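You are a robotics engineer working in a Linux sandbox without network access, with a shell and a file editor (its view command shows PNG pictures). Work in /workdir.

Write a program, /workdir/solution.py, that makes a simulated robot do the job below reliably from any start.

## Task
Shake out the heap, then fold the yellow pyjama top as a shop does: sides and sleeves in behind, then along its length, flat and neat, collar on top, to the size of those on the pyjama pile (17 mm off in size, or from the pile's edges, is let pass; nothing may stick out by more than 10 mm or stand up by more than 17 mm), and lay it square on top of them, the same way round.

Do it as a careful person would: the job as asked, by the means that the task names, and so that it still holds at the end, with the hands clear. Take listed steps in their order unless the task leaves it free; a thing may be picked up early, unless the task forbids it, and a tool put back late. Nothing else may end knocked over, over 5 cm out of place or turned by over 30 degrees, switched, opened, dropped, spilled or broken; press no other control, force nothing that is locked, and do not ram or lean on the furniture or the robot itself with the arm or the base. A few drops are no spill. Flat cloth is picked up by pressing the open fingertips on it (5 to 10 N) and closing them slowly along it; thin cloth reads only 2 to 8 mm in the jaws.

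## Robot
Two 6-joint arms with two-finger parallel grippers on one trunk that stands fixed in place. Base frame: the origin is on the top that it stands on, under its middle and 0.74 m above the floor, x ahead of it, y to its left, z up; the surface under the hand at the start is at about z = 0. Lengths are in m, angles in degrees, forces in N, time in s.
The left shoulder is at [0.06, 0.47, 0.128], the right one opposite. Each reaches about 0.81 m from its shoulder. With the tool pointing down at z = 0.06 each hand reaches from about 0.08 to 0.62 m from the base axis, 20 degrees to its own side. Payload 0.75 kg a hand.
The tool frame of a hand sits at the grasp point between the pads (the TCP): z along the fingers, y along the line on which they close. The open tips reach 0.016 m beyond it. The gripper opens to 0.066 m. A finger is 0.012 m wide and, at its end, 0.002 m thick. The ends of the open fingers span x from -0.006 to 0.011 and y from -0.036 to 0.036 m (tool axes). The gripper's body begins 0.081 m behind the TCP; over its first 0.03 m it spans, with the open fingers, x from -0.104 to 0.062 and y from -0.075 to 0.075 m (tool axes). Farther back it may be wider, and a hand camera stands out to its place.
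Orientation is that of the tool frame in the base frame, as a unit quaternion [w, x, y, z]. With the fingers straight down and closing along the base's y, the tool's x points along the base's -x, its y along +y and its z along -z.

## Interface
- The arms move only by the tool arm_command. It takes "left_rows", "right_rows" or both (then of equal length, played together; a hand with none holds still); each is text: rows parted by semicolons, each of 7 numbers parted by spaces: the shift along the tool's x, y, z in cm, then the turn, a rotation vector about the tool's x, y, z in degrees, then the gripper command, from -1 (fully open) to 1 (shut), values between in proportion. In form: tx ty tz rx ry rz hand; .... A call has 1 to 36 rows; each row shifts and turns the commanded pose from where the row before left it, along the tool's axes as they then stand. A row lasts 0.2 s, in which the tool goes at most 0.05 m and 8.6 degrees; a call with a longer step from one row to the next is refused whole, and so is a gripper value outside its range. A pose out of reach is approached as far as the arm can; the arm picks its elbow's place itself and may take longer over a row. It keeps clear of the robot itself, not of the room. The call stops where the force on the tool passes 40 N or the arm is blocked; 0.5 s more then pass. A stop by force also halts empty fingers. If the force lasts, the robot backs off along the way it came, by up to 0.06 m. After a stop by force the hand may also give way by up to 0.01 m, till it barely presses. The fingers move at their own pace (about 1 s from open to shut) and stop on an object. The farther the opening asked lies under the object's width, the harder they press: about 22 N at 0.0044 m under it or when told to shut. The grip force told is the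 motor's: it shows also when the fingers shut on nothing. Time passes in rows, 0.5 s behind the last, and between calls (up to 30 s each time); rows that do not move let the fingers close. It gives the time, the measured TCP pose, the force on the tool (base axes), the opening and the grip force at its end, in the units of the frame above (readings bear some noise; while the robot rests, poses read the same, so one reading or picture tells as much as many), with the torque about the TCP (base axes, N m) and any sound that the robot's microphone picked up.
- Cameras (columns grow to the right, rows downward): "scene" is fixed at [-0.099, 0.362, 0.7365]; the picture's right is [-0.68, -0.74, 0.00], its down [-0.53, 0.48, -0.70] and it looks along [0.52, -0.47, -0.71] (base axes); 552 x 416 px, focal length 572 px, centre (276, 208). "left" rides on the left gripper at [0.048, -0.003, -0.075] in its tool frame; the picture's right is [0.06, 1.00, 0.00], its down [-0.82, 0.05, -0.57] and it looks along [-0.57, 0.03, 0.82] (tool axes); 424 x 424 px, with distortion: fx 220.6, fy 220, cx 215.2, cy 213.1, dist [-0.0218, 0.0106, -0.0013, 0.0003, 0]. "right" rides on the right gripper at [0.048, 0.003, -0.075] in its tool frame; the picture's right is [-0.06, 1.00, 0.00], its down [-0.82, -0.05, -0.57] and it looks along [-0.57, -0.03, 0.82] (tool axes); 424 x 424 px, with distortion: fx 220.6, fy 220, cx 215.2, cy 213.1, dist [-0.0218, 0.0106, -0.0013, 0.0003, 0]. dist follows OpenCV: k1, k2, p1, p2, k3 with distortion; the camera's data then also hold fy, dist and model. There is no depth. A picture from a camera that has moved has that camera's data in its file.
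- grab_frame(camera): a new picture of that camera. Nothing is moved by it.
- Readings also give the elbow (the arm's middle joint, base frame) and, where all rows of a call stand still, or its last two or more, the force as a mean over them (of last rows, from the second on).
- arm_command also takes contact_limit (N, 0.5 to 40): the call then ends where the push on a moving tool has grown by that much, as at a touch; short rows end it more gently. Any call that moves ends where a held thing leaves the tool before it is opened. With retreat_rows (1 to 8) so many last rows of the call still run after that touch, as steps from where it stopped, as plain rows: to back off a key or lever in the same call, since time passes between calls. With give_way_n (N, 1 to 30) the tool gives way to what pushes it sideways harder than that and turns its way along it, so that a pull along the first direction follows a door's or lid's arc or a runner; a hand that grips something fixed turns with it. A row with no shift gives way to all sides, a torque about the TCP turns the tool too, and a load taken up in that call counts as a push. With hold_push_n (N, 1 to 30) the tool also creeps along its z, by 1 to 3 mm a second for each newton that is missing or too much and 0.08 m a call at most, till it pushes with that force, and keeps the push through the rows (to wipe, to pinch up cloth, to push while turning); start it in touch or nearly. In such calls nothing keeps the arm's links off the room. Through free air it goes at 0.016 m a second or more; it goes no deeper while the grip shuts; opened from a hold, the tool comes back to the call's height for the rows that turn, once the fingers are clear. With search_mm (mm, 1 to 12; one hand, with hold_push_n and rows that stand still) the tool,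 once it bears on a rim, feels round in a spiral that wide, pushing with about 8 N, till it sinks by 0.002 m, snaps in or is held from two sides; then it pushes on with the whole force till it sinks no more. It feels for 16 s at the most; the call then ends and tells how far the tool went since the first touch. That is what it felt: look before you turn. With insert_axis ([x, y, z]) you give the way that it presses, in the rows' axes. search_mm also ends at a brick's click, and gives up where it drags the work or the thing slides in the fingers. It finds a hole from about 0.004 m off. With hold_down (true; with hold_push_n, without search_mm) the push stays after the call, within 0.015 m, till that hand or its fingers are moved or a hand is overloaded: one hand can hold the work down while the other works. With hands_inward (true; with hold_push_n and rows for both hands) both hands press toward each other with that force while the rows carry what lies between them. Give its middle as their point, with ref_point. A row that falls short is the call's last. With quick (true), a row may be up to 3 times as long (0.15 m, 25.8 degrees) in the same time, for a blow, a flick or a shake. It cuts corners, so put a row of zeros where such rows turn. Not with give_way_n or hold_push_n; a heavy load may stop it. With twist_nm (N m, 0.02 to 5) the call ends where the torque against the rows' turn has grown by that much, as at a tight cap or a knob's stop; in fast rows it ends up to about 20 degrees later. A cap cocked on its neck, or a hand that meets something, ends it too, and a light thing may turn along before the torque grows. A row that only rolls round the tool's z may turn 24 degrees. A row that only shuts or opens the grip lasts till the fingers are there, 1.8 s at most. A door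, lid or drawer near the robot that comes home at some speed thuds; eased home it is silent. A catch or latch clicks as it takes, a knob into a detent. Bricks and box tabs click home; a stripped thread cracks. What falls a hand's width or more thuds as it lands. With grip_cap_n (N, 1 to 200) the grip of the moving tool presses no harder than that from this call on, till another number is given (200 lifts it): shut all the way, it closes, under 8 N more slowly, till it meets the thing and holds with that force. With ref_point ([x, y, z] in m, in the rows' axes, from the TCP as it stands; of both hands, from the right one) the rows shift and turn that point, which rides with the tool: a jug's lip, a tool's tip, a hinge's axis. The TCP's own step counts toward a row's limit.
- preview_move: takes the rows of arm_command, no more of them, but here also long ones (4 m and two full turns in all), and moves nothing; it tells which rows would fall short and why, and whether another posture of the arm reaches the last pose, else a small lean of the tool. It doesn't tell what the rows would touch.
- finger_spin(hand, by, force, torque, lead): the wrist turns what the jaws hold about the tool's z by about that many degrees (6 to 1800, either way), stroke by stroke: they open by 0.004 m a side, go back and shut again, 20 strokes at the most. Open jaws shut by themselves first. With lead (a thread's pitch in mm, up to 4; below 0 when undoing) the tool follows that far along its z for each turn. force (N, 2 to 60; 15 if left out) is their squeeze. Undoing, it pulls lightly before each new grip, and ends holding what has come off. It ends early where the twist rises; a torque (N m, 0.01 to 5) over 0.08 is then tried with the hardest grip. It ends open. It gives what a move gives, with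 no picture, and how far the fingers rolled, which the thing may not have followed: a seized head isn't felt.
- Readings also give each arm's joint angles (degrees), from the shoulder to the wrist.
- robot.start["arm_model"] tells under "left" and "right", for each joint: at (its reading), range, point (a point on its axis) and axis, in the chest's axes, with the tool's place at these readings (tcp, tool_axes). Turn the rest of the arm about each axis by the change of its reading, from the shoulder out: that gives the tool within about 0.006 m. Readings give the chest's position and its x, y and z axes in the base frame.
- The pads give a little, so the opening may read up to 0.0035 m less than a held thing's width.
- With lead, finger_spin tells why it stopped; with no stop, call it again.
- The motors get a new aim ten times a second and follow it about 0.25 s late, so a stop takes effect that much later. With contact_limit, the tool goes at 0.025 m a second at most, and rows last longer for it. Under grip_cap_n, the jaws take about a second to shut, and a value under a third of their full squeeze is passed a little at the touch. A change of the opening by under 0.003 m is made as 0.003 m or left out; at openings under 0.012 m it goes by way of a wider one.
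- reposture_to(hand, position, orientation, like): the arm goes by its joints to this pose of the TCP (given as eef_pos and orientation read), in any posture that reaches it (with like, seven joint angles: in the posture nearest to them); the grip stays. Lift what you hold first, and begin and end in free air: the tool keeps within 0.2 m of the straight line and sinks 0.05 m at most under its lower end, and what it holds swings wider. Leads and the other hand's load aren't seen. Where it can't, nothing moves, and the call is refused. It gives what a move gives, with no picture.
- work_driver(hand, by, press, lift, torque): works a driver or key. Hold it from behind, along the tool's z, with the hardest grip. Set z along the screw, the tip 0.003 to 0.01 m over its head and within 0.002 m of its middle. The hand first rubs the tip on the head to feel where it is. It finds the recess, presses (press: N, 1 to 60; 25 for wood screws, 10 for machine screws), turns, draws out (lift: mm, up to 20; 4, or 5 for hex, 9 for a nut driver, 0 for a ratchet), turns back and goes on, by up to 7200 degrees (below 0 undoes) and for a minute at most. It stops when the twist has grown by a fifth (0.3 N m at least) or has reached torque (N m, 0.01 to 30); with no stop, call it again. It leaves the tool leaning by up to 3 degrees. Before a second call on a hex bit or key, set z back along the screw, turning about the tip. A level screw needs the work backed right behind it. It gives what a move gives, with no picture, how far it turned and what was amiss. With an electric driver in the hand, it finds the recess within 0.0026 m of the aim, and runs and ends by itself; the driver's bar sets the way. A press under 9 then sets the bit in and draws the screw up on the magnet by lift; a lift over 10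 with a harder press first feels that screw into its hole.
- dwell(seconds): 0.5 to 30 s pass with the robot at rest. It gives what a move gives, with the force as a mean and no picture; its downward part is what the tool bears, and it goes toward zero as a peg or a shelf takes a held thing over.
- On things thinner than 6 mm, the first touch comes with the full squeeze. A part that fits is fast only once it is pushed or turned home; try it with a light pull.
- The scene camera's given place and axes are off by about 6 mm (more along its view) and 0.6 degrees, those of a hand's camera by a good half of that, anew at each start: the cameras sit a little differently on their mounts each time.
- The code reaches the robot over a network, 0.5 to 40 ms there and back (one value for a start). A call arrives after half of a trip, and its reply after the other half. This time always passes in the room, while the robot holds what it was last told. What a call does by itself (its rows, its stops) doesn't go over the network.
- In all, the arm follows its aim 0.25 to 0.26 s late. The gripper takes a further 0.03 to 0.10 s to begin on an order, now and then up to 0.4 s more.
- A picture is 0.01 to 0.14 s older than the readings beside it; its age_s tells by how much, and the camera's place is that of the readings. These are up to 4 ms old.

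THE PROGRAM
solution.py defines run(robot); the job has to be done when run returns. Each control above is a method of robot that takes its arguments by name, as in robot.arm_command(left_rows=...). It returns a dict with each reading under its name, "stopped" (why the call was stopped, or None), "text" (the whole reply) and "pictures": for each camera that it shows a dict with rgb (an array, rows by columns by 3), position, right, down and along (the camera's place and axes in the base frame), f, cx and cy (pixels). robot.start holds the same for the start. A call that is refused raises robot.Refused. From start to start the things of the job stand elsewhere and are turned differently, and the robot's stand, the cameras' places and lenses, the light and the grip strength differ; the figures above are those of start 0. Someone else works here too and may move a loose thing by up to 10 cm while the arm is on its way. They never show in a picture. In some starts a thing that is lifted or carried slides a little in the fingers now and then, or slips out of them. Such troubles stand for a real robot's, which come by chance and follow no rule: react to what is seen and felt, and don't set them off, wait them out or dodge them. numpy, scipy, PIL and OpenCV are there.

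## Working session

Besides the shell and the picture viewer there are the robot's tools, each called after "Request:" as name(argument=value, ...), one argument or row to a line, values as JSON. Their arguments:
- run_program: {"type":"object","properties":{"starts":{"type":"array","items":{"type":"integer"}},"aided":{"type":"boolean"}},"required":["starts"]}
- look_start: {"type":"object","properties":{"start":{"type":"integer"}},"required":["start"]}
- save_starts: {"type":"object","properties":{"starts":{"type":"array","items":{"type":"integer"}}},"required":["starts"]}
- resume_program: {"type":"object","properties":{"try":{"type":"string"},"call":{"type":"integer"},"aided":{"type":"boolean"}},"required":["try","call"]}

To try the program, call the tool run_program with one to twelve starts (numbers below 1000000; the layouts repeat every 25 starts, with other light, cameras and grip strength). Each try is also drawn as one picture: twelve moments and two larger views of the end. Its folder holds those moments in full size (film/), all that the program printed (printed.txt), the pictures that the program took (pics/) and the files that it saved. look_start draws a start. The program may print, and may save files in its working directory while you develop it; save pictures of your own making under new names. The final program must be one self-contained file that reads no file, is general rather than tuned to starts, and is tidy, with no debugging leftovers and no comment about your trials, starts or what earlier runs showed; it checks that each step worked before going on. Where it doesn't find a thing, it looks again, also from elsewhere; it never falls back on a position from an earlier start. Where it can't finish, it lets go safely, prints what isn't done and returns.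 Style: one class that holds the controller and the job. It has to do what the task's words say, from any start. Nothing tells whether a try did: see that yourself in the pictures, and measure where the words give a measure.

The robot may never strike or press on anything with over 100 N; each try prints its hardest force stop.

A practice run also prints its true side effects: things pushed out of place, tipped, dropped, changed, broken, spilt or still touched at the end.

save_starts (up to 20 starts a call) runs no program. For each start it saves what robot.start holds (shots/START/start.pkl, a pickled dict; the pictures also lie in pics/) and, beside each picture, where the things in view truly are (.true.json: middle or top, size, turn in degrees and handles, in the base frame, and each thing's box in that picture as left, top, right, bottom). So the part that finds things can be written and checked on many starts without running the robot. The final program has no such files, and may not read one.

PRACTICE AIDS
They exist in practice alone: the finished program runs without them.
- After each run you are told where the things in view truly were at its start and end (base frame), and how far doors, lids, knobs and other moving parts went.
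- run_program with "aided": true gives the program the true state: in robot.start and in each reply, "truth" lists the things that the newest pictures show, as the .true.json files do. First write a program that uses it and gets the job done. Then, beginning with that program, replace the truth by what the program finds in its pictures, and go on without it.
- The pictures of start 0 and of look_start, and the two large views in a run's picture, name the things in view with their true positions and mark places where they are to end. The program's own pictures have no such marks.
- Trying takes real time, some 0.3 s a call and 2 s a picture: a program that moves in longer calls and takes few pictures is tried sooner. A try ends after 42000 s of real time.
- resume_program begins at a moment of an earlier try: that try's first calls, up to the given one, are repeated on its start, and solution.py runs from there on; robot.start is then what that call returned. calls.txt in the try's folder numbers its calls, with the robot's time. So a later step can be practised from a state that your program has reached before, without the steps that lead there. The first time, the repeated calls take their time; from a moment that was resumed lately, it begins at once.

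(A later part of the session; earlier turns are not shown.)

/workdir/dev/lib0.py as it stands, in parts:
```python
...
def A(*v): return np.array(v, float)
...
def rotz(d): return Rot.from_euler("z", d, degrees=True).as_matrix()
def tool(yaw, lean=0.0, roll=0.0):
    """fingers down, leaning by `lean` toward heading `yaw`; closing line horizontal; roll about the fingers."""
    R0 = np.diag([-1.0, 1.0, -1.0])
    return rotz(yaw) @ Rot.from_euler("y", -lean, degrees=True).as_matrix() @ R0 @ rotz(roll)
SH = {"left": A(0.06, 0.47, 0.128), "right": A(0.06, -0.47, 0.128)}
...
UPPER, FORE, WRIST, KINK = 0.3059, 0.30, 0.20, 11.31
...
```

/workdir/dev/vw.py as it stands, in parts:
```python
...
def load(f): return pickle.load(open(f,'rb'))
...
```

```bash
cd /workdir/dev && cat > ba3.py <<'EOF'
import sys, glob; sys.path.insert(0,'/workdir/dev')
from vw import *
exec(open('/workdir/dev/lib0.py').read())
def Rc(pic):
    M=np.stack([pic['right'],pic['down'],pic['along']],1); U,_,V=np.linalg.svd(M); return U@V
def chain(h,q):
    """joint points and axes for readings q (6)"""
    sg=-1 if h=='left' else 1
    head=sg*q[0]; Rz=rotz(head); ay=Rz@A(0,1,0); a=np.radians(q[1]+KINK); f=np.radians(q[1]+q[2])
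    el=SH[h]+UPPER*Rz@A(np.sin(a),0,np.cos(a)); fd=Rz@A(np.sin(f),0,np.cos(f)); w=el+FORE*fd
    R=tool(head,180-q[1]-q[2])@Rot.from_euler('ZYZ',[sg*q[3],q[4],sg*q[5]],degrees=True).as_matrix()
    a6=tool(head,180-q[1]-q[2])@rotz(sg*q[3])@A(0,1,0)
    return np.array([SH[h],SH[h],el,w,w,w]),np.array([A(0,0,1),ay,ay,fd,a6,R[:,2]]),w+WRIST*R[:,2],R
s=sys.argv[1]; mode=sys.argv[2]
D,M=pickle.load(open(f'/tmp/M{s}.pkl','rb')); n=len(D)
I=np.concatenate([[m[0]]*len(m[2]) for m in M]); J=np.concatenate([[m[1]]*len(m[2]) for m in M]); a=np.vstack([m[2] for m in M]); b=np.vstack([m[3] for m in M])
a/=np.linalg.norm(a,axis=1)[:,None]; b/=np.linalg.norm(b,axis=1)[:,None]
R0=np.array([Rc(d['pic']) for d in D]); P0=np.array([d['pic']['position'] for d in D])
K=6+6+5; NP=2*K+6; free='f' in mode
B=np.zeros((n,6,NP+(3*n if free else 0))); G=[]
for i,d in enumerate(D):
    h=d['cam']
    if h=='scene': B[i,:,2*K:NP]=np.eye(6); G.append(None); continue
    o=0 if h=='left' else K
    q=np.array(d['read'][h+'_joint angles'])[[0,1,3,4,5,6]]; pts,ax,tcp,R=chain(h,q)
    assert np.linalg.norm(tcp-d['read'][h+'_eef_pos'])<0.003
    tw=np.c_[ax,np.cross(ax,P0[i]-pts)].T
    B[i,:,o:o+6]=tw; B[i,:3,o+6:o+9]=R; B[i,3:,o+9:o+12]=R
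    masses=[(1,0.8,(pts[1]+pts[2])/2),(2,0.7,(pts[2]+pts[3])/2),(5,0.7,pts[3]+0.08*R[:,2]-0.01*R[:,0])]
    tau=[sum(m*np.cross(c-pts[j],A(0,0,-9.81))@ax[j] for k,m,c in masses if k>=j) for j in range(6)]
    for j in range(1,5): B[i,:,o+11+j]=tw[:,j]*tau[j]
    G.append((R,q,tau))
    if free: B[i,:3,NP+3*i:NP+3*i+3]=R
def epi(p):
    x=B@p; R=Rot.from_rotvec(x[:,:3]).as_matrix()@R0; P=P0+x[:,3:]
    da=np.einsum('nij,nj->ni',R[I],a); db=np.einsum('nij,nj->ni',R[J],b); t=P[I]-P[J]
    n1=np.cross(t,db); n2=np.cross(t,da)
    return (da*n1).sum(1)/np.sqrt((n1*n1).sum(1)+(n2*n2).sum(1))
c=0.02 if 'g' in mode else 1e-6
one=[0.02]*3+[0.06]*3+[0.005]*3+[0.003]*3+[c*0.3,c*0.3,c*2,c*2,1e-6]
sig=np.array(one+one+[0.008]*3+[0.006]*3+([0.01]*(3*n) if free else []))
x=np.zeros(len(sig))
for sc in [0.05]*3+[0.02]*3+[0.01]*3+[0.005]*4+[0.003]*6:
    e=epi(x); w=1/(1+(e/sc)**2)**2/sc**2*0.3
    Jm=np.zeros((len(e),len(x)))
    for k in range(len(x)):
        y=x.copy(); y[k]+=1e-6; Jm[:,k]=(epi(y)-e)/1e-6
    H=Jm.T@(Jm*w[:,None])+np.diag(1/sig**2); x-=np.linalg.solve(H,Jm.T@(w*e)+x/sig**2)
np.set_printoptions(precision=2,suppress=True,linewidth=200)
e=epi(x); print(s,mode,'inl',np.mean(abs(e)<0.005).round(3),'med',(np.median(abs(e))*220).round(3))
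for o in (0,K): print('  q',np.degrees(x[o:o+6]),'mount',np.degrees(x[o+6:o+9]),x[o+9:o+12]*1000,'compl',np.degrees(x[o+12:o+16]))
if free:
    Z=np.degrees(x[NP:].reshape(n,3)); print('  free rms',Z[:16].std(0),Z[16:32].std(0))
EOF
for s in 0 1 2 5; do for m in n g gf; do python3 ba3.py $s $m; done; done
```

```text
0 n inl 0.651 med 0.52
  q [ 0.09  0.19 -0.63  0.02 -0.15 -1.96] mount [0.37 0.03 0.  ] [ 0.81 -2.19  0.77] compl [-0. -0.  0.  0.]
  q [ 1.89  0.45 -0.56 -4.65 -2.67  5.59] mount [-0.27 -0.34  0.06] [-0.84 -2.72 -0.59] compl [ 0. -0.  0. -0.]
0 g inl 0.654 med 0.498
  q [ 0.05  0.06 -0.41 -0.01 -0.17 -1.96] mount [0.38 0.04 0.  ] [ 0.65 -2.07  1.41] compl [ 0.   -0.05  0.18  0.16]
  q [ 1.99  0.49 -0.03 -4.67 -2.61  5.67] mount [-0.29 -0.38  0.06] [-0.55 -2.83 -2.5 ] compl [-0.   -0.12 -0.15 -0.81]
0 gf inl 0.657 med 0.473
  q [ 0.41 -0.04 -0.16 -0.16 -0.01 -1.89] mount [0.25 0.04 0.  ] [ 0.77 -2.08  0.89] compl [ 0.02 -0.09  0.46 -0.13]
  q [ 1.89  0.31 -0.17 -4.67 -2.73  5.53] mount [-0.13 -0.23  0.06] [-1.15 -2.43 -0.87] compl [ 0.03 -0.07  0.28 -0.41]
  free rms [0.11 0.08 0.06] [0.08 0.06 0.1 ]
1 n inl 0.686 med 0.422
  q [-0.9  -0.2  -0.47  1.31 -0.29  0.49] mount [-0.14 -0.22 -0.01] [-2.13  2.45  0.9 ] compl [-0. -0.  0.  0.]
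  q [ 0.66 -0.24 -0.18 -2.84  1.32  0.14] mount [ 0.08 -0.11  0.05] [ 2.45 -5.8   0.23] compl [ 0.  0. -0.  0.]
1 g inl 0.686 med 0.418
  q [-0.9  -0.03 -0.57  1.32 -0.28  0.49] mount [-0.1  -0.23 -0.01] [-2.12  2.58  1.26] compl [-0.03  0.01 -0.05 -0.08]
  q [ 0.63 -0.2  -0.26 -2.84  1.32  0.13] mount [ 0.1  -0.1   0.05] [ 2.39 -5.76  0.02] compl [-0.    0.02 -0.09 -0.04]
1 gf inl 0.687 med 0.365
  q [-0.82 -0.08 -0.29  1.31 -0.4   0.49] mount [-0.01 -0.12 -0.02] [-1.91  2.73  0.77] compl [-0.02 -0.05  0.23  0.31]
  q [ 0.64 -0.12 -0.12 -2.87  1.25  0.25] mount [ 0.05 -0.03  0.04] [ 1.94 -5.09  0.97] compl [-0.01 -0.03  0.1  -0.2 ]
  free rms [0.07 0.08 0.08] [0.05 0.08 0.06]
2 n inl 0.636 med 0.578
  q [-0.18  0.54 -0.08  2.65 -0.29 -0.22] mount [-0.19 -0.25 -0.01] [-4.74  0.28  2.86] compl [ 0.  0. -0. -0.]
  q [ 0.28  0.52 -0.28  0.61 -2.45  2.94] mount [ 0.01 -0.32  0.03] [-2.09 -0.81 -0.61] compl [-0.  0.  0.  0.]
2 g inl 0.637 med 0.571
  q [-0.23  0.57 -0.23  2.64 -0.3  -0.24] mount [-0.18 -0.22 -0.01] [-4.72  0.28  2.21] compl [-0.01  0.06 -0.14 -0.29]
  q [ 0.18  0.16 -0.17  0.65 -2.4   2.85] mount [-0.01 -0.39  0.02] [-2.43 -0.83  1.28] compl [0.02 0.01 0.57 0.53]
2 gf inl 0.642 med 0.552
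  q [-0.29  0.54 -0.18  2.67 -0.37 -0.25] mount [-0.03 -0.1  -0.  ] [-4.75  0.75  2.31] compl [ 0.02  0.01 -0.28 -0.17]
  q [-0.15  0.12  0.05  0.58 -2.44  2.79] mount [ 0.06 -0.25  0.02] [-1.09 -0.01  0.21] compl [-0.02  0.04  0.59  0.11]
  free rms [0.07 0.07 0.07] [0.16 0.09 0.1 ]
5 n inl 0.672 med 0.502
  q [ 0.82 -0.45  0.37 -2.18 -1.03 -1.13] mount [ 0.06  0.14 -0.02] [-0.34  0.74  3.58] compl [ 0. -0.  0. -0.]
  q [ 0.81  0.09 -0.23 -1.74 -1.12  1.42] mount [-0.3   0.01  0.04] [ 3.28 -3.26  3.58] compl [0. 0. 0. 0.]
5 g inl 0.673 med 0.5
  q [ 0.87 -0.55  0.43 -2.21 -1.02 -1.08] mount [ 0.06  0.15 -0.02] [-0.46  0.75  3.74] compl [ 0.01  0.01  0.12 -0.03]
  q [ 0.82 -0.03 -0.67 -1.76 -1.13  1.41] mount [-0.31  0.03  0.04] [ 2.94 -3.31  4.37] compl [0.01 0.16 0.16 0.16]
5 gf inl 0.725 med 0.34
  q [ 0.82 -0.65  0.19 -2.02 -0.93 -1.22] mount [ 0.05  0.13 -0.01] [0.43 0.7  1.53] compl [ 0.03  0.04 -0.26  0.11]
  q [ 0.71  0.15 -0.11 -1.69 -0.99  1.45] mount [-0.14  0.01  0.03] [ 2.98 -2.51  2.74] compl [ 0.   -0.05 -0.1  -0.11]
  free rms [0.13 0.07 0.14] [0.1  0.07 0.1 ]
```

```bash
cd /workdir/dev
cat > core_head.py <<'EOF'
"""Shakes out a crumpled pyjama top, folds it as a shop does and lays it on the pile."""
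import math

import cv2
import numpy as np
from scipy.spatial.transform import Rotation

cv2.setNumThreads(1)

HANDS = ("left", "right")
SIDE = {"left": 1.0, "right": -1.0}
UP = np.array([0.0, 0.0, 1.0])

# The arms: link lengths, the kink of the upper arm, joint ranges.
SHOULDER = {"left": np.array([0.06, 0.47, 0.128]), "right": np.array([0.06, -0.47, 0.128])}
UPPER_ARM, FOREARM, WRIST, KINK = 0.3059, 0.30, 0.20, 11.31
JOINT_LOW = np.array([-175.0, -104.0, 2.0, -175.0, 8.0, -175.0])
JOINT_HIGH = np.array([175.0, 70.0, 178.0, 175.0, 126.0, 175.0])
JOINT_SIGN = {"left": np.array([-1, 1, 1, -1, 1, -1]), "right": np.ones(6)}
TIP, FULL_OPENING = 0.016, 0.066
# Boxes (x, y and z ranges in tool axes) that enclose fingers, rail, camera mount and wrist.
GRIPPER = np.array([[(-0.012, 0.012), (-0.04, 0.04), (-0.08, 0.0)],
                    [(-0.035, 0.062), (-0.075, 0.075), (-0.112, -0.078)],
                    [(-0.125, 0.03), (-0.035, 0.035), (-0.17, -0.08)],
                    [(-0.04, 0.04), (-0.04, 0.04), (-0.24, -0.11)]])
GRIPPER_POINTS = np.vstack([np.stack(np.meshgrid(*(np.linspace(*r, n) for r, n in zip(box, (4, 4, 3)))), -1).reshape(-1, 3)
                            for box in GRIPPER])

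# The workplace: walls ahead and on the left, the camera mast at the origin.
WALL_X, WALL_Y, MAST_RADIUS = 0.735, 0.60, 0.055


class Trouble(Exception):
    """A step that cannot be carried out."""


def vec(*values):
    return np.array(values, float)


def unit(v):
    return np.asarray(v, float) / (np.linalg.norm(v) + 1e-12)


def heading_of(v):
    return math.degrees(math.atan2(v[1], v[0]))


def along(heading):
    return vec(math.cos(math.radians(heading)), math.sin(math.radians(heading)), 0.0)


def wrapped(degrees):
    return (degrees + 180.0) % 360.0 - 180.0


def turn(axis, degrees):
    return cv2.Rodrigues(unit(axis) * math.radians(degrees))[0]


def rotvec(R):
    return Rotation.from_matrix(R).as_rotvec()


def tool_axes(yaw, lean=0.0, toward=None):
    """Fingers down, closing across `yaw`, then leant so that they point toward a heading."""
    down = turn(UP, yaw) @ np.diag([-1.0, 1.0, -1.0])
    return turn(along((yaw if toward is None else toward) - 90.0), lean) @ down


def outward(hand, p):
    """Heading from the hand's shoulder to a point."""
    return heading_of(np.asarray(p)[:2] - SHOULDER[hand][:2])


def forward_kinematics(hand, q):
    """TCP, tool axes, and a point and the direction of every joint's axis."""
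    ahead, across = along(q[0]), along(q[0] + 90.0)
    upper, fore = math.radians(q[1] + KINK), math.radians(q[1] + q[2])
    elbow = SHOULDER[hand] + UPPER_ARM * (math.sin(upper) * ahead + math.cos(upper) * UP)
    forearm = math.sin(fore) * ahead + math.cos(fore) * UP
    wrist = elbow + FOREARM * forearm
    rolled = tool_axes(q[0], 180.0 - q[1] - q[2]) @ turn(UP, q[3])
    R = rolled @ turn((0, 1, 0), q[4]) @ turn(UP, q[5])
    points = np.array([SHOULDER[hand], SHOULDER[hand], elbow, wrist, wrist, wrist])
    return wrist + WRIST * R[:, 2], R, points, np.array([UP, across, across, forearm, rolled[:, 1], R[:, 2]])


def inverse_kinematics(hand, p, R):
    """Joint angles for a pose, or None where the arm is too short."""
    w = p - WRIST * R[:, 2] - SHOULDER[hand]
    d = np.linalg.norm(w)
    if not 0.1 < d < UPPER_ARM + FOREARM - 1e-4:
        return None
    upper = math.degrees(math.atan2(math.hypot(w[0], w[1]), w[2])
                         - math.acos((UPPER_ARM ** 2 + d * d - FOREARM ** 2) / (2 * UPPER_ARM * d)))
    bend = 180.0 - math.degrees(math.acos((UPPER_ARM ** 2 + FOREARM ** 2 - d * d) / (2 * UPPER_ARM * FOREARM)))
    M = tool_axes(heading_of(w), 180.0 - upper - bend).T @ R
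    wrist = np.degrees([math.atan2(M[1, 2], M[0, 2]), math.acos(np.clip(M[2, 2], -1, 1)), math.atan2(M[2, 1], -M[2, 0])])
    return vec(heading_of(w), upper - KINK, bend + KINK, *wrist)


def feasible(hand, p, R, margin=1.0):
    """Whether the arm reaches the pose with room at its joints, clear of walls, mast and table."""
    q = inverse_kinematics(hand, p, R)
    if q is None or q[2] < KINK + 12 + 8 * margin or abs(q[3]) > 120:
        return False
    if np.any(q < JOINT_LOW + 4 + 3 * margin) or np.any(q > JOINT_HIGH - 4 - 3 * margin):
        return False
    if SHOULDER[hand][1] + 0.3 * math.sin(math.radians(q[1])) * math.sin(math.radians(q[0])) > WALL_Y - 0.035 - 0.006 * margin:
        return False
    body = GRIPPER_POINTS @ R.T + p
    low = body[body[:, 2] < 0.16]
    return (body[:, 0].max() < WALL_X - 0.015 and body[:, 1].max() < WALL_Y - 0.02 and body[48:, 2].min() > 0.012
            and np.all(np.hypot(low[:, 0], low[:, 1]) > MAST_RADIUS + 0.01))


def leant_into_reach(hand, p, R, margin=1.0):
    """The orientation nearest to R, leaning along the arm, in which the hand reaches p."""
    axis = along(outward(hand, p) - 90.0)
    for lean in sorted(range(-60, 101, 2), key=abs):
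        leant = turn(axis, lean) @ R
        if feasible(hand, p, leant, margin):
            return leant
    raise Trouble(f"the {hand} hand cannot reach {np.round(p, 2)}")


def clearance(pose_a, pose_b):
    """Distance between two grippers."""
    nearest = np.inf
    for (p, R), (q, S) in ((pose_a, pose_b), (pose_b, pose_a)):
        local = ((GRIPPER_POINTS @ R.T + p - q) @ S)[:, None]
        outside = np.maximum(0.0, np.maximum(GRIPPER[:, :, 0] - local, local - GRIPPER[:, :, 1]))
        nearest = min(nearest, np.linalg.norm(outside, axis=2).min())
    return nearest


def looking_at(hand, p, target, tilt=0.0, roll=0.0):
    """Tool axes that point the fingers from p at a target, rolled about them and tilted back."""
    z = unit(target - p)
    x = -along(outward(hand, p))
    x = unit(x - z * (x @ z))
    return np.stack([x, np.cross(z, x), z], 1) @ turn(UP, roll) @ turn((0, 1, 0), tilt)


class_split = None
EOF
sed -i '/^class_split/d' core_head.py
cat > core_cam.py <<'EOF'
def camera_axes(picture):
    u, _, v = np.linalg.svd(np.stack([picture["right"], picture["down"], picture["along"]], 1))
    return u @ v


def lens(picture):
    K = np.array([[picture["f"], 0, picture["cx"]], [0, picture.get("fy", picture["f"]), picture["cy"]], [0, 0, 1]], float)
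    return K, np.asarray(picture.get("dist", np.zeros(5)), float)


def sight_rays(picture, pixels):
    """Unit directions, in the camera's axes, of pixels."""
    flat = cv2.undistortPoints(np.asarray(pixels, float).reshape(-1, 1, 2), *lens(picture)).reshape(-1, 2)
    rays = np.c_[flat, np.ones(len(flat))]
    return rays / np.linalg.norm(rays, axis=1, keepdims=True)


def finger_mask(picture):
    """The pixels that the open fingers hide in a hand camera's picture."""
    mask = np.zeros(picture["rgb"].shape[:2], np.uint8)
    if "dist" in picture:
        cv2.fillPoly(mask, [np.array([(160, 150), (0, 188), (0, 424), (80, 424), (165, 195)]),
                            np.array([(278, 150), (424, 188), (424, 424), (345, 424), (275, 195)])], 1)
    return mask


def features(picture):
    """Sight rays and descriptors of the picture's distinct spots, the black robot left out."""
    rgb = picture["rgb"]
    value = cv2.GaussianBlur(rgb.max(2), (0, 0), 2)
    hidden = cv2.dilate((value < 0.42 * np.median(value)).astype(np.uint8), np.ones((7, 7), np.uint8)) | finger_mask(picture)
    spots, described = cv2.SIFT_create(700, contrastThreshold=0.012).detectAndCompute(
        cv2.cvtColor(rgb, cv2.COLOR_RGB2GRAY), 255 * (1 - hidden))
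    if len(spots) < 2:
        return np.zeros((0, 3)), np.zeros((0, 128), np.float32)
    return sight_rays(picture, [s.pt for s in spots]), np.sqrt(described / (described.sum(1, keepdims=True) + 1e-9))


def corrected_camera(picture, errors):
    """Place and axes of a camera, given the errors of its mount and of its arm's joint readings."""
    position, axes = np.asarray(picture["position"], float), picture["axes"]
    mount_turn = cv2.Rodrigues(errors[6:9])[0]
    if picture["camera"] == "scene":
        return position + errors[9:], mount_turn @ axes
    p, R = forward_kinematics(picture["camera"], picture["joints"])[:2]
    q, S = forward_kinematics(picture["camera"], picture["joints"] + np.degrees(errors[:6]))[:2]
    return q + S @ (R.T @ (position - p) + errors[9:]), S @ mount_turn @ R.T @ axes


def calibrate(pictures):
    """Errors of joints and mounts that make the sight rays to matching spots meet; and the rays that do, per camera."""
    found = [features(picture) for picture in pictures]
    matcher, pairs = cv2.BFMatcher(), []
    for i, (rays_i, described_i) in enumerate(found):
        for j, (rays_j, described_j) in enumerate(found[:i]):
            if min(len(rays_i), len(rays_j)) < 2 or np.linalg.norm(pictures[i]["position"] - pictures[j]["position"]) < 0.02:
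                continue
            good = [m for m, second in matcher.knnMatch(described_i, described_j, k=2) if m.distance < 0.78 * second.distance]
            if len(good) >= 6:
                pairs += [(i, j, *rays_i[m.queryIdx], *rays_j[m.trainIdx]) for m in good]
    if not pairs:
        raise Trouble("the cameras show nothing to take their bearings from")
    pairs = np.array(pairs)
    first, second = pairs[:, 0].astype(int), pairs[:, 1].astype(int)
    cameras = HANDS + ("scene",)
    owner = np.array([cameras.index(picture["camera"]) for picture in pictures])
    arm_spread = [0.02, 0.01, 0.01] + [0.06] * 3 + [0.005] * 3 + [0.003] * 3
    spread = np.array(arm_spread * 2 + [1e-6] * 6 + [0.008] * 3 + [0.006] * 3)

    def misses(x):
        placed = [corrected_camera(picture, x.reshape(3, 12)[k]) for picture, k in zip(pictures, owner)]
        positions, axes = np.array([c[0] for c in placed]), np.array([c[1] for c in placed])
        a = np.einsum("nij,nj->ni", axes[first], pairs[:, 2:5])
        b = np.einsum("nij,nj->ni", axes[second], pairs[:, 5:8])
        base = positions[first] - positions[second]
        normal_a, normal_b = np.cross(base, a), np.cross(base, b)
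        return (a * normal_b).sum(1) / np.sqrt((normal_a ** 2).sum(1) + (normal_b ** 2).sum(1) + 1e-12)

    x = np.zeros(len(spread))
    for scale in [0.06] * 3 + [0.03] * 3 + [0.012] * 3 + [0.006] * 3 + [0.003] * 5:
        miss = misses(x)
        weight = 0.3 / scale ** 2 / (1 + (miss / scale) ** 2) ** 2
        slopes = np.stack([(misses(x + 1e-6 * step) - miss) / 1e-6 for step in np.eye(len(x))], 1)
        x -= np.linalg.solve(slopes.T @ (slopes * weight[:, None]) + np.diag(spread ** -2.0),
                             slopes.T @ (weight * miss) + x / spread ** 2)
    meet = np.abs(misses(x)) < 0.004
    support = {camera: int(np.sum(meet & ((owner[first] == k) | (owner[second] == k)))) for k, camera in enumerate(cameras)}
    return dict(zip(cameras, x.reshape(3, 12))), support


EOF
cat > /tmp/t.py <<'EOF'
import sys,glob,time; sys.path.insert(0,'/workdir/dev')
from vw import *
exec(open('/workdir/dev/core_head.py').read()+open('/workdir/dev/core_cam.py').read())
np.set_printoptions(precision=2,suppress=True,linewidth=200)
for p in ([0.2021, 0.2628, 0.424],[0.2139, 0.2893, 0.4062],[0.1883, 0.2825, 0.4217]):
    for lean in (44,48):
        q=inverse_kinematics('left',vec(*p),tool_axes(-75,lean)); print(q, 0.47+0.3*np.sin(np.radians(q[1]))*np.sin(np.radians(q[0])))
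for s in (0,1,5):
    D=[load(f) for f in sorted(glob.glob(f'/workdir/runs/008_start{s}/s*_cal.pkl'))]; P=[]
    for d in D:
        p=d['pic']; p['camera']=h=d['cam']; p['axes']=camera_axes(p)
        if h!='scene': p['joints']=np.array(d['read'][h+'_joint angles'])[[0,1,3,4,5,6]]*JOINT_SIGN[h]
        P.append(p)
    H=[p for p in P if p['camera']!='scene']; S=[p for p in P if p['camera']=='scene'][-1:]
    ref=None
    for sub in (H,H[::2],H[1::2]):
        t=time.time(); e,sup=calibrate(sub+S); 
        if ref is None: ref=e
        d=[]
        for p in H:
            a,b=corrected_camera(p,e[p['camera']]),corrected_camera(p,ref[p['camera']])
            d.append((np.linalg.norm(a[0]-b[0])*1000,np.degrees(np.linalg.norm(rotvec(a[1]@b[1].T)))))
        print(s,round(time.time()-t,1),sup,np.degrees(e['right'][:6]),np.mean(d,0),np.max(d,0))
EOF
python3 /tmp/t.py
```

```text
[-34.52 -35.35  93.01 -26.86  86.47  33.33] 0.5683662557423848
[-31.55 -37.51  96.32 -30.96  83.39  36.32] 0.5655774998542135
[-21.52 -37.4   97.99 -33.94  89.61  44.43] 0.5368403507756919
[-17.83 -39.22 101.03 -38.68  87.76  47.83] 0.5280879192220136
[-29.99 -39.1   95.29 -29.42  89.56  35.98] 0.5645903299833621
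[-26.06 -41.18  98.44 -34.12  87.21  39.42] 0.5567793562640859
0 9.2 {'left': 3872, 'right': 1862, 'scene': 156} [ 1.84  0.44 -0.44 -4.74 -2.47  5.66] [0. 0.] [0. 0.]
0 3.7 {'left': 1077, 'right': 824, 'scene': 105} [ 1.59  0.39 -0.31 -4.66 -2.65  5.6 ] [1.46 0.21] [2.35 0.53]
0 2.8 {'left': 927, 'right': 405, 'scene': 54} [ 1.71  0.53 -0.47 -4.73 -2.42  5.52] [2.03 0.21] [3.88 0.34]
1 6.0 {'left': 3338, 'right': 2267, 'scene': 297} [ 0.65 -0.2  -0.19 -2.85  1.34  0.13] [0. 0.] [0. 0.]
1 2.6 {'left': 897, 'right': 430, 'scene': 89} [ 0.59 -0.2  -0.17 -2.87  1.28  0.27] [1.62 0.21] [2.02 0.3 ]
1 2.7 {'left': 782, 'right': 1254, 'scene': 206} [ 0.64 -0.13 -0.27 -2.83  1.33  0.08] [1.17 0.11] [1.79 0.18]
5 6.3 {'left': 3905, 'right': 2084, 'scene': 196} [ 0.72  0.11 -0.23 -1.76 -1.09  1.42] [0. 0.] [0. 0.]
5 2.6 {'left': 859, 'right': 832, 'scene': 132} [ 0.85 -0.03 -0.3  -1.82 -1.13  1.24] [1.62 0.24] [2.62 0.43]
5 2.8 {'left': 962, 'right': 701, 'scene': 54} [ 0.73  0.05 -0.05 -1.68 -1.19  1.25] [0.86 0.24] [1.56 0.38]
```

```bash
cd /workdir; ls; ls dev runs; cat dev/core_head.py
```

```text
dev
pics
runs
shots
solution.py
start0
dev:
ba.py
ba2.py
ba3.py
core_cam.py
core_head.py
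e1.py
e2.py
e3.py
e4.py
fake.py
lib0.py
vw.py

runs:
002_start1
004_start0
005_start0
005_start10
005_start14
006_start10
007_start14
008_start0
008_start1
008_start10
008_start11
008_start2
008_start3
008_start4
008_start5
008_start6
008_start7
008_start8
008_start9
"""Shakes out a crumpled pyjama top, folds it as a shop does and lays it on the pile."""
import math

import cv2
import numpy as np
from scipy.spatial.transform import Rotation

cv2.setNumThreads(1)

HANDS = ("left", "right")
SIDE = {"left": 1.0, "right": -1.0}
UP = np.array([0.0, 0.0, 1.0])

# The arms: link lengths, the kink of the upper arm, joint ranges.
SHOULDER = {"left": np.array([0.06, 0.47, 0.128]), "right": np.array([0.06, -0.47, 0.128])}
UPPER_ARM, FOREARM, WRIST, KINK = 0.3059, 0.30, 0.20, 11.31
JOINT_LOW = np.array([-175.0, -104.0, 2.0, -175.0, 8.0, -175.0])
JOINT_HIGH = np.array([175.0, 70.0, 178.0, 175.0, 126.0, 175.0])
JOINT_SIGN = {"left": np.array([-1, 1, 1, -1, 1, -1]), "right": np.ones(6)}
TIP, FULL_OPENING = 0.016, 0.066
# Boxes (x, y and z ranges in tool axes) that enclose fingers, rail, camera mount and wrist.
GRIPPER = np.array([[(-0.012, 0.012), (-0.04, 0.04), (-0.08, 0.0)],
                    [(-0.035, 0.062), (-0.075, 0.075), (-0.112, -0.078)],
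                    [(-0.125, 0.03), (-0.035, 0.035), (-0.17, -0.08)],
                    [(-0.04, 0.04), (-0.04, 0.04), (-0.24, -0.11)]])
GRIPPER_POINTS = np.vstack([np.stack(np.meshgrid(*(np.linspace(*r, n) for r, n in zip(box, (4, 4, 3)))), -1).reshape(-1, 3)
                            for box in GRIPPER])

# The workplace: walls ahead and on the left, the camera mast at the origin.
WALL_X, WALL_Y, MAST_RADIUS = 0.735, 0.60, 0.055


class Trouble(Exception):
    """A step that cannot be carried out."""


def vec(*values):
    return np.array(values, float)


def unit(v):
    return np.asarray(v, float) / (np.linalg.norm(v) + 1e-12)


def heading_of(v):
    return math.degrees(math.atan2(v[1], v[0]))


def along(heading):
    return vec(math.cos(math.radians(heading)), math.sin(math.radians(heading)), 0.0)


def wrapped(degrees):
    return (degrees + 180.0) % 360.0 - 180.0


def turn(axis, degrees):
    return cv2.Rodrigues(unit(axis) * math.radians(degrees))[0]


def rotvec(R):
    return Rotation.from_matrix(R).as_rotvec()


def tool_axes(yaw, lean=0.0, toward=None):
    """Fingers down, closing across `yaw`, then leant so that they point toward a heading."""
    down = turn(UP, yaw) @ np.diag([-1.0, 1.0, -1.0])
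    return turn(along((yaw if toward is None else toward) - 90.0), lean) @ down


def outward(hand, p):
    """Heading from the hand's shoulder to a point."""
    return heading_of(np.asarray(p)[:2] - SHOULDER[hand][:2])


def forward_kinematics(hand, q):
    """TCP, tool axes, and a point and the direction of every joint's axis."""
    ahead, across = along(q[0]), along(q[0] + 90.0)
    upper, fore = math.radians(q[1] + KINK), math.radians(q[1] + q[2])
    elbow = SHOULDER[hand] + UPPER_ARM * (math.sin(upper) * ahead + math.cos(upper) * UP)
    forearm = math.sin(fore) * ahead + math.cos(fore) * UP
    wrist = elbow + FOREARM * forearm
    rolled = tool_axes(q[0], 180.0 - q[1] - q[2]) @ turn(UP, q[3])
    R = rolled @ turn((0, 1, 0), q[4]) @ turn(UP, q[5])
    points = np.array([SHOULDER[hand], SHOULDER[hand], elbow, wrist, wrist, wrist])
    return wrist + WRIST * R[:, 2], R, points, np.array([UP, across, across, forearm, rolled[:, 1], R[:, 2]])


def inverse_kinematics(hand, p, R):
    """Joint angles for a pose, or None where the arm is too short."""
    w = p - WRIST * R[:, 2] - SHOULDER[hand]
    d = np.linalg.norm(w)
    if not 0.1 < d < UPPER_ARM + FOREARM - 1e-4:
        return None
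    upper = math.degrees(math.atan2(math.hypot(w[0], w[1]), w[2])
                         - math.acos((UPPER_ARM ** 2 + d * d - FOREARM ** 2) / (2 * UPPER_ARM * d)))
    bend = 180.0 - math.degrees(math.acos((UPPER_ARM ** 2 + FOREARM ** 2 - d * d) / (2 * UPPER_ARM * FOREARM)))
    M = tool_axes(heading_of(w), 180.0 - upper - bend).T @ R
    wrist = np.degrees([math.atan2(M[1, 2], M[0, 2]), math.acos(np.clip(M[2, 2], -1, 1)), math.atan2(M[2, 1], -M[2, 0])])
    return vec(heading_of(w), upper - KINK, bend + KINK, *wrist)


def feasible(hand, p, R, margin=1.0):
    """Whether the arm reaches the pose with room at its joints, clear of walls, mast and table."""
    q = inverse_kinematics(hand, p, R)
    if q is None or q[2] < KINK + 12 + 8 * margin or abs(q[3]) > 120:
        return False
    if np.any(q < JOINT_LOW + 4 + 3 * margin) or np.any(q > JOINT_HIGH - 4 - 3 * margin):
        return False
    if SHOULDER[hand][1] + 0.3 * math.sin(math.radians(q[1])) * math.sin(math.radians(q[0])) > WALL_Y - 0.035 - 0.006 * margin:
        return False
    body = GRIPPER_POINTS @ R.T + p
    low = body[body[:, 2] < 0.16]
    return (body[:, 0].max() < WALL_X - 0.015 and body[:, 1].max() < WALL_Y - 0.02 and body[48:, 2].min() > 0.012
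            and np.all(np.hypot(low[:, 0], low[:, 1]) > MAST_RADIUS + 0.01))


def leant_into_reach(hand, p, R, margin=1.0):
    """The orientation nearest to R, leaning along the arm, in which the hand reaches p."""
    axis = along(outward(hand, p) - 90.0)
    for lean in sorted(range(-60, 101, 2), key=abs):
        leant = turn(axis, lean) @ R
        if feasible(hand, p, leant, margin):
            return leant
    raise Trouble(f"the {hand} hand cannot reach {np.round(p, 2)}")


def clearance(pose_a, pose_b):
    """Distance between two grippers."""
    nearest = np.inf
    for (p, R), (q, S) in ((pose_a, pose_b), (pose_b, pose_a)):
        local = ((GRIPPER_POINTS @ R.T + p - q) @ S)[:, None]
        outside = np.maximum(0.0, np.maximum(GRIPPER[:, :, 0] - local, local - GRIPPER[:, :, 1]))
        nearest = min(nearest, np.linalg.norm(outside, axis=2).min())
    return nearest


def looking_at(hand, p, target, tilt=0.0, roll=0.0):
    """Tool axes that point the fingers from p at a target, rolled about them and tilted back."""
    z = unit(target - p)
    x = -along(outward(hand, p))
    x = unit(x - z * (x @ z))
    return np.stack([x, np.cross(z, x), z], 1) @ turn(UP, roll) @ turn((0, 1, 0), tilt)
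```

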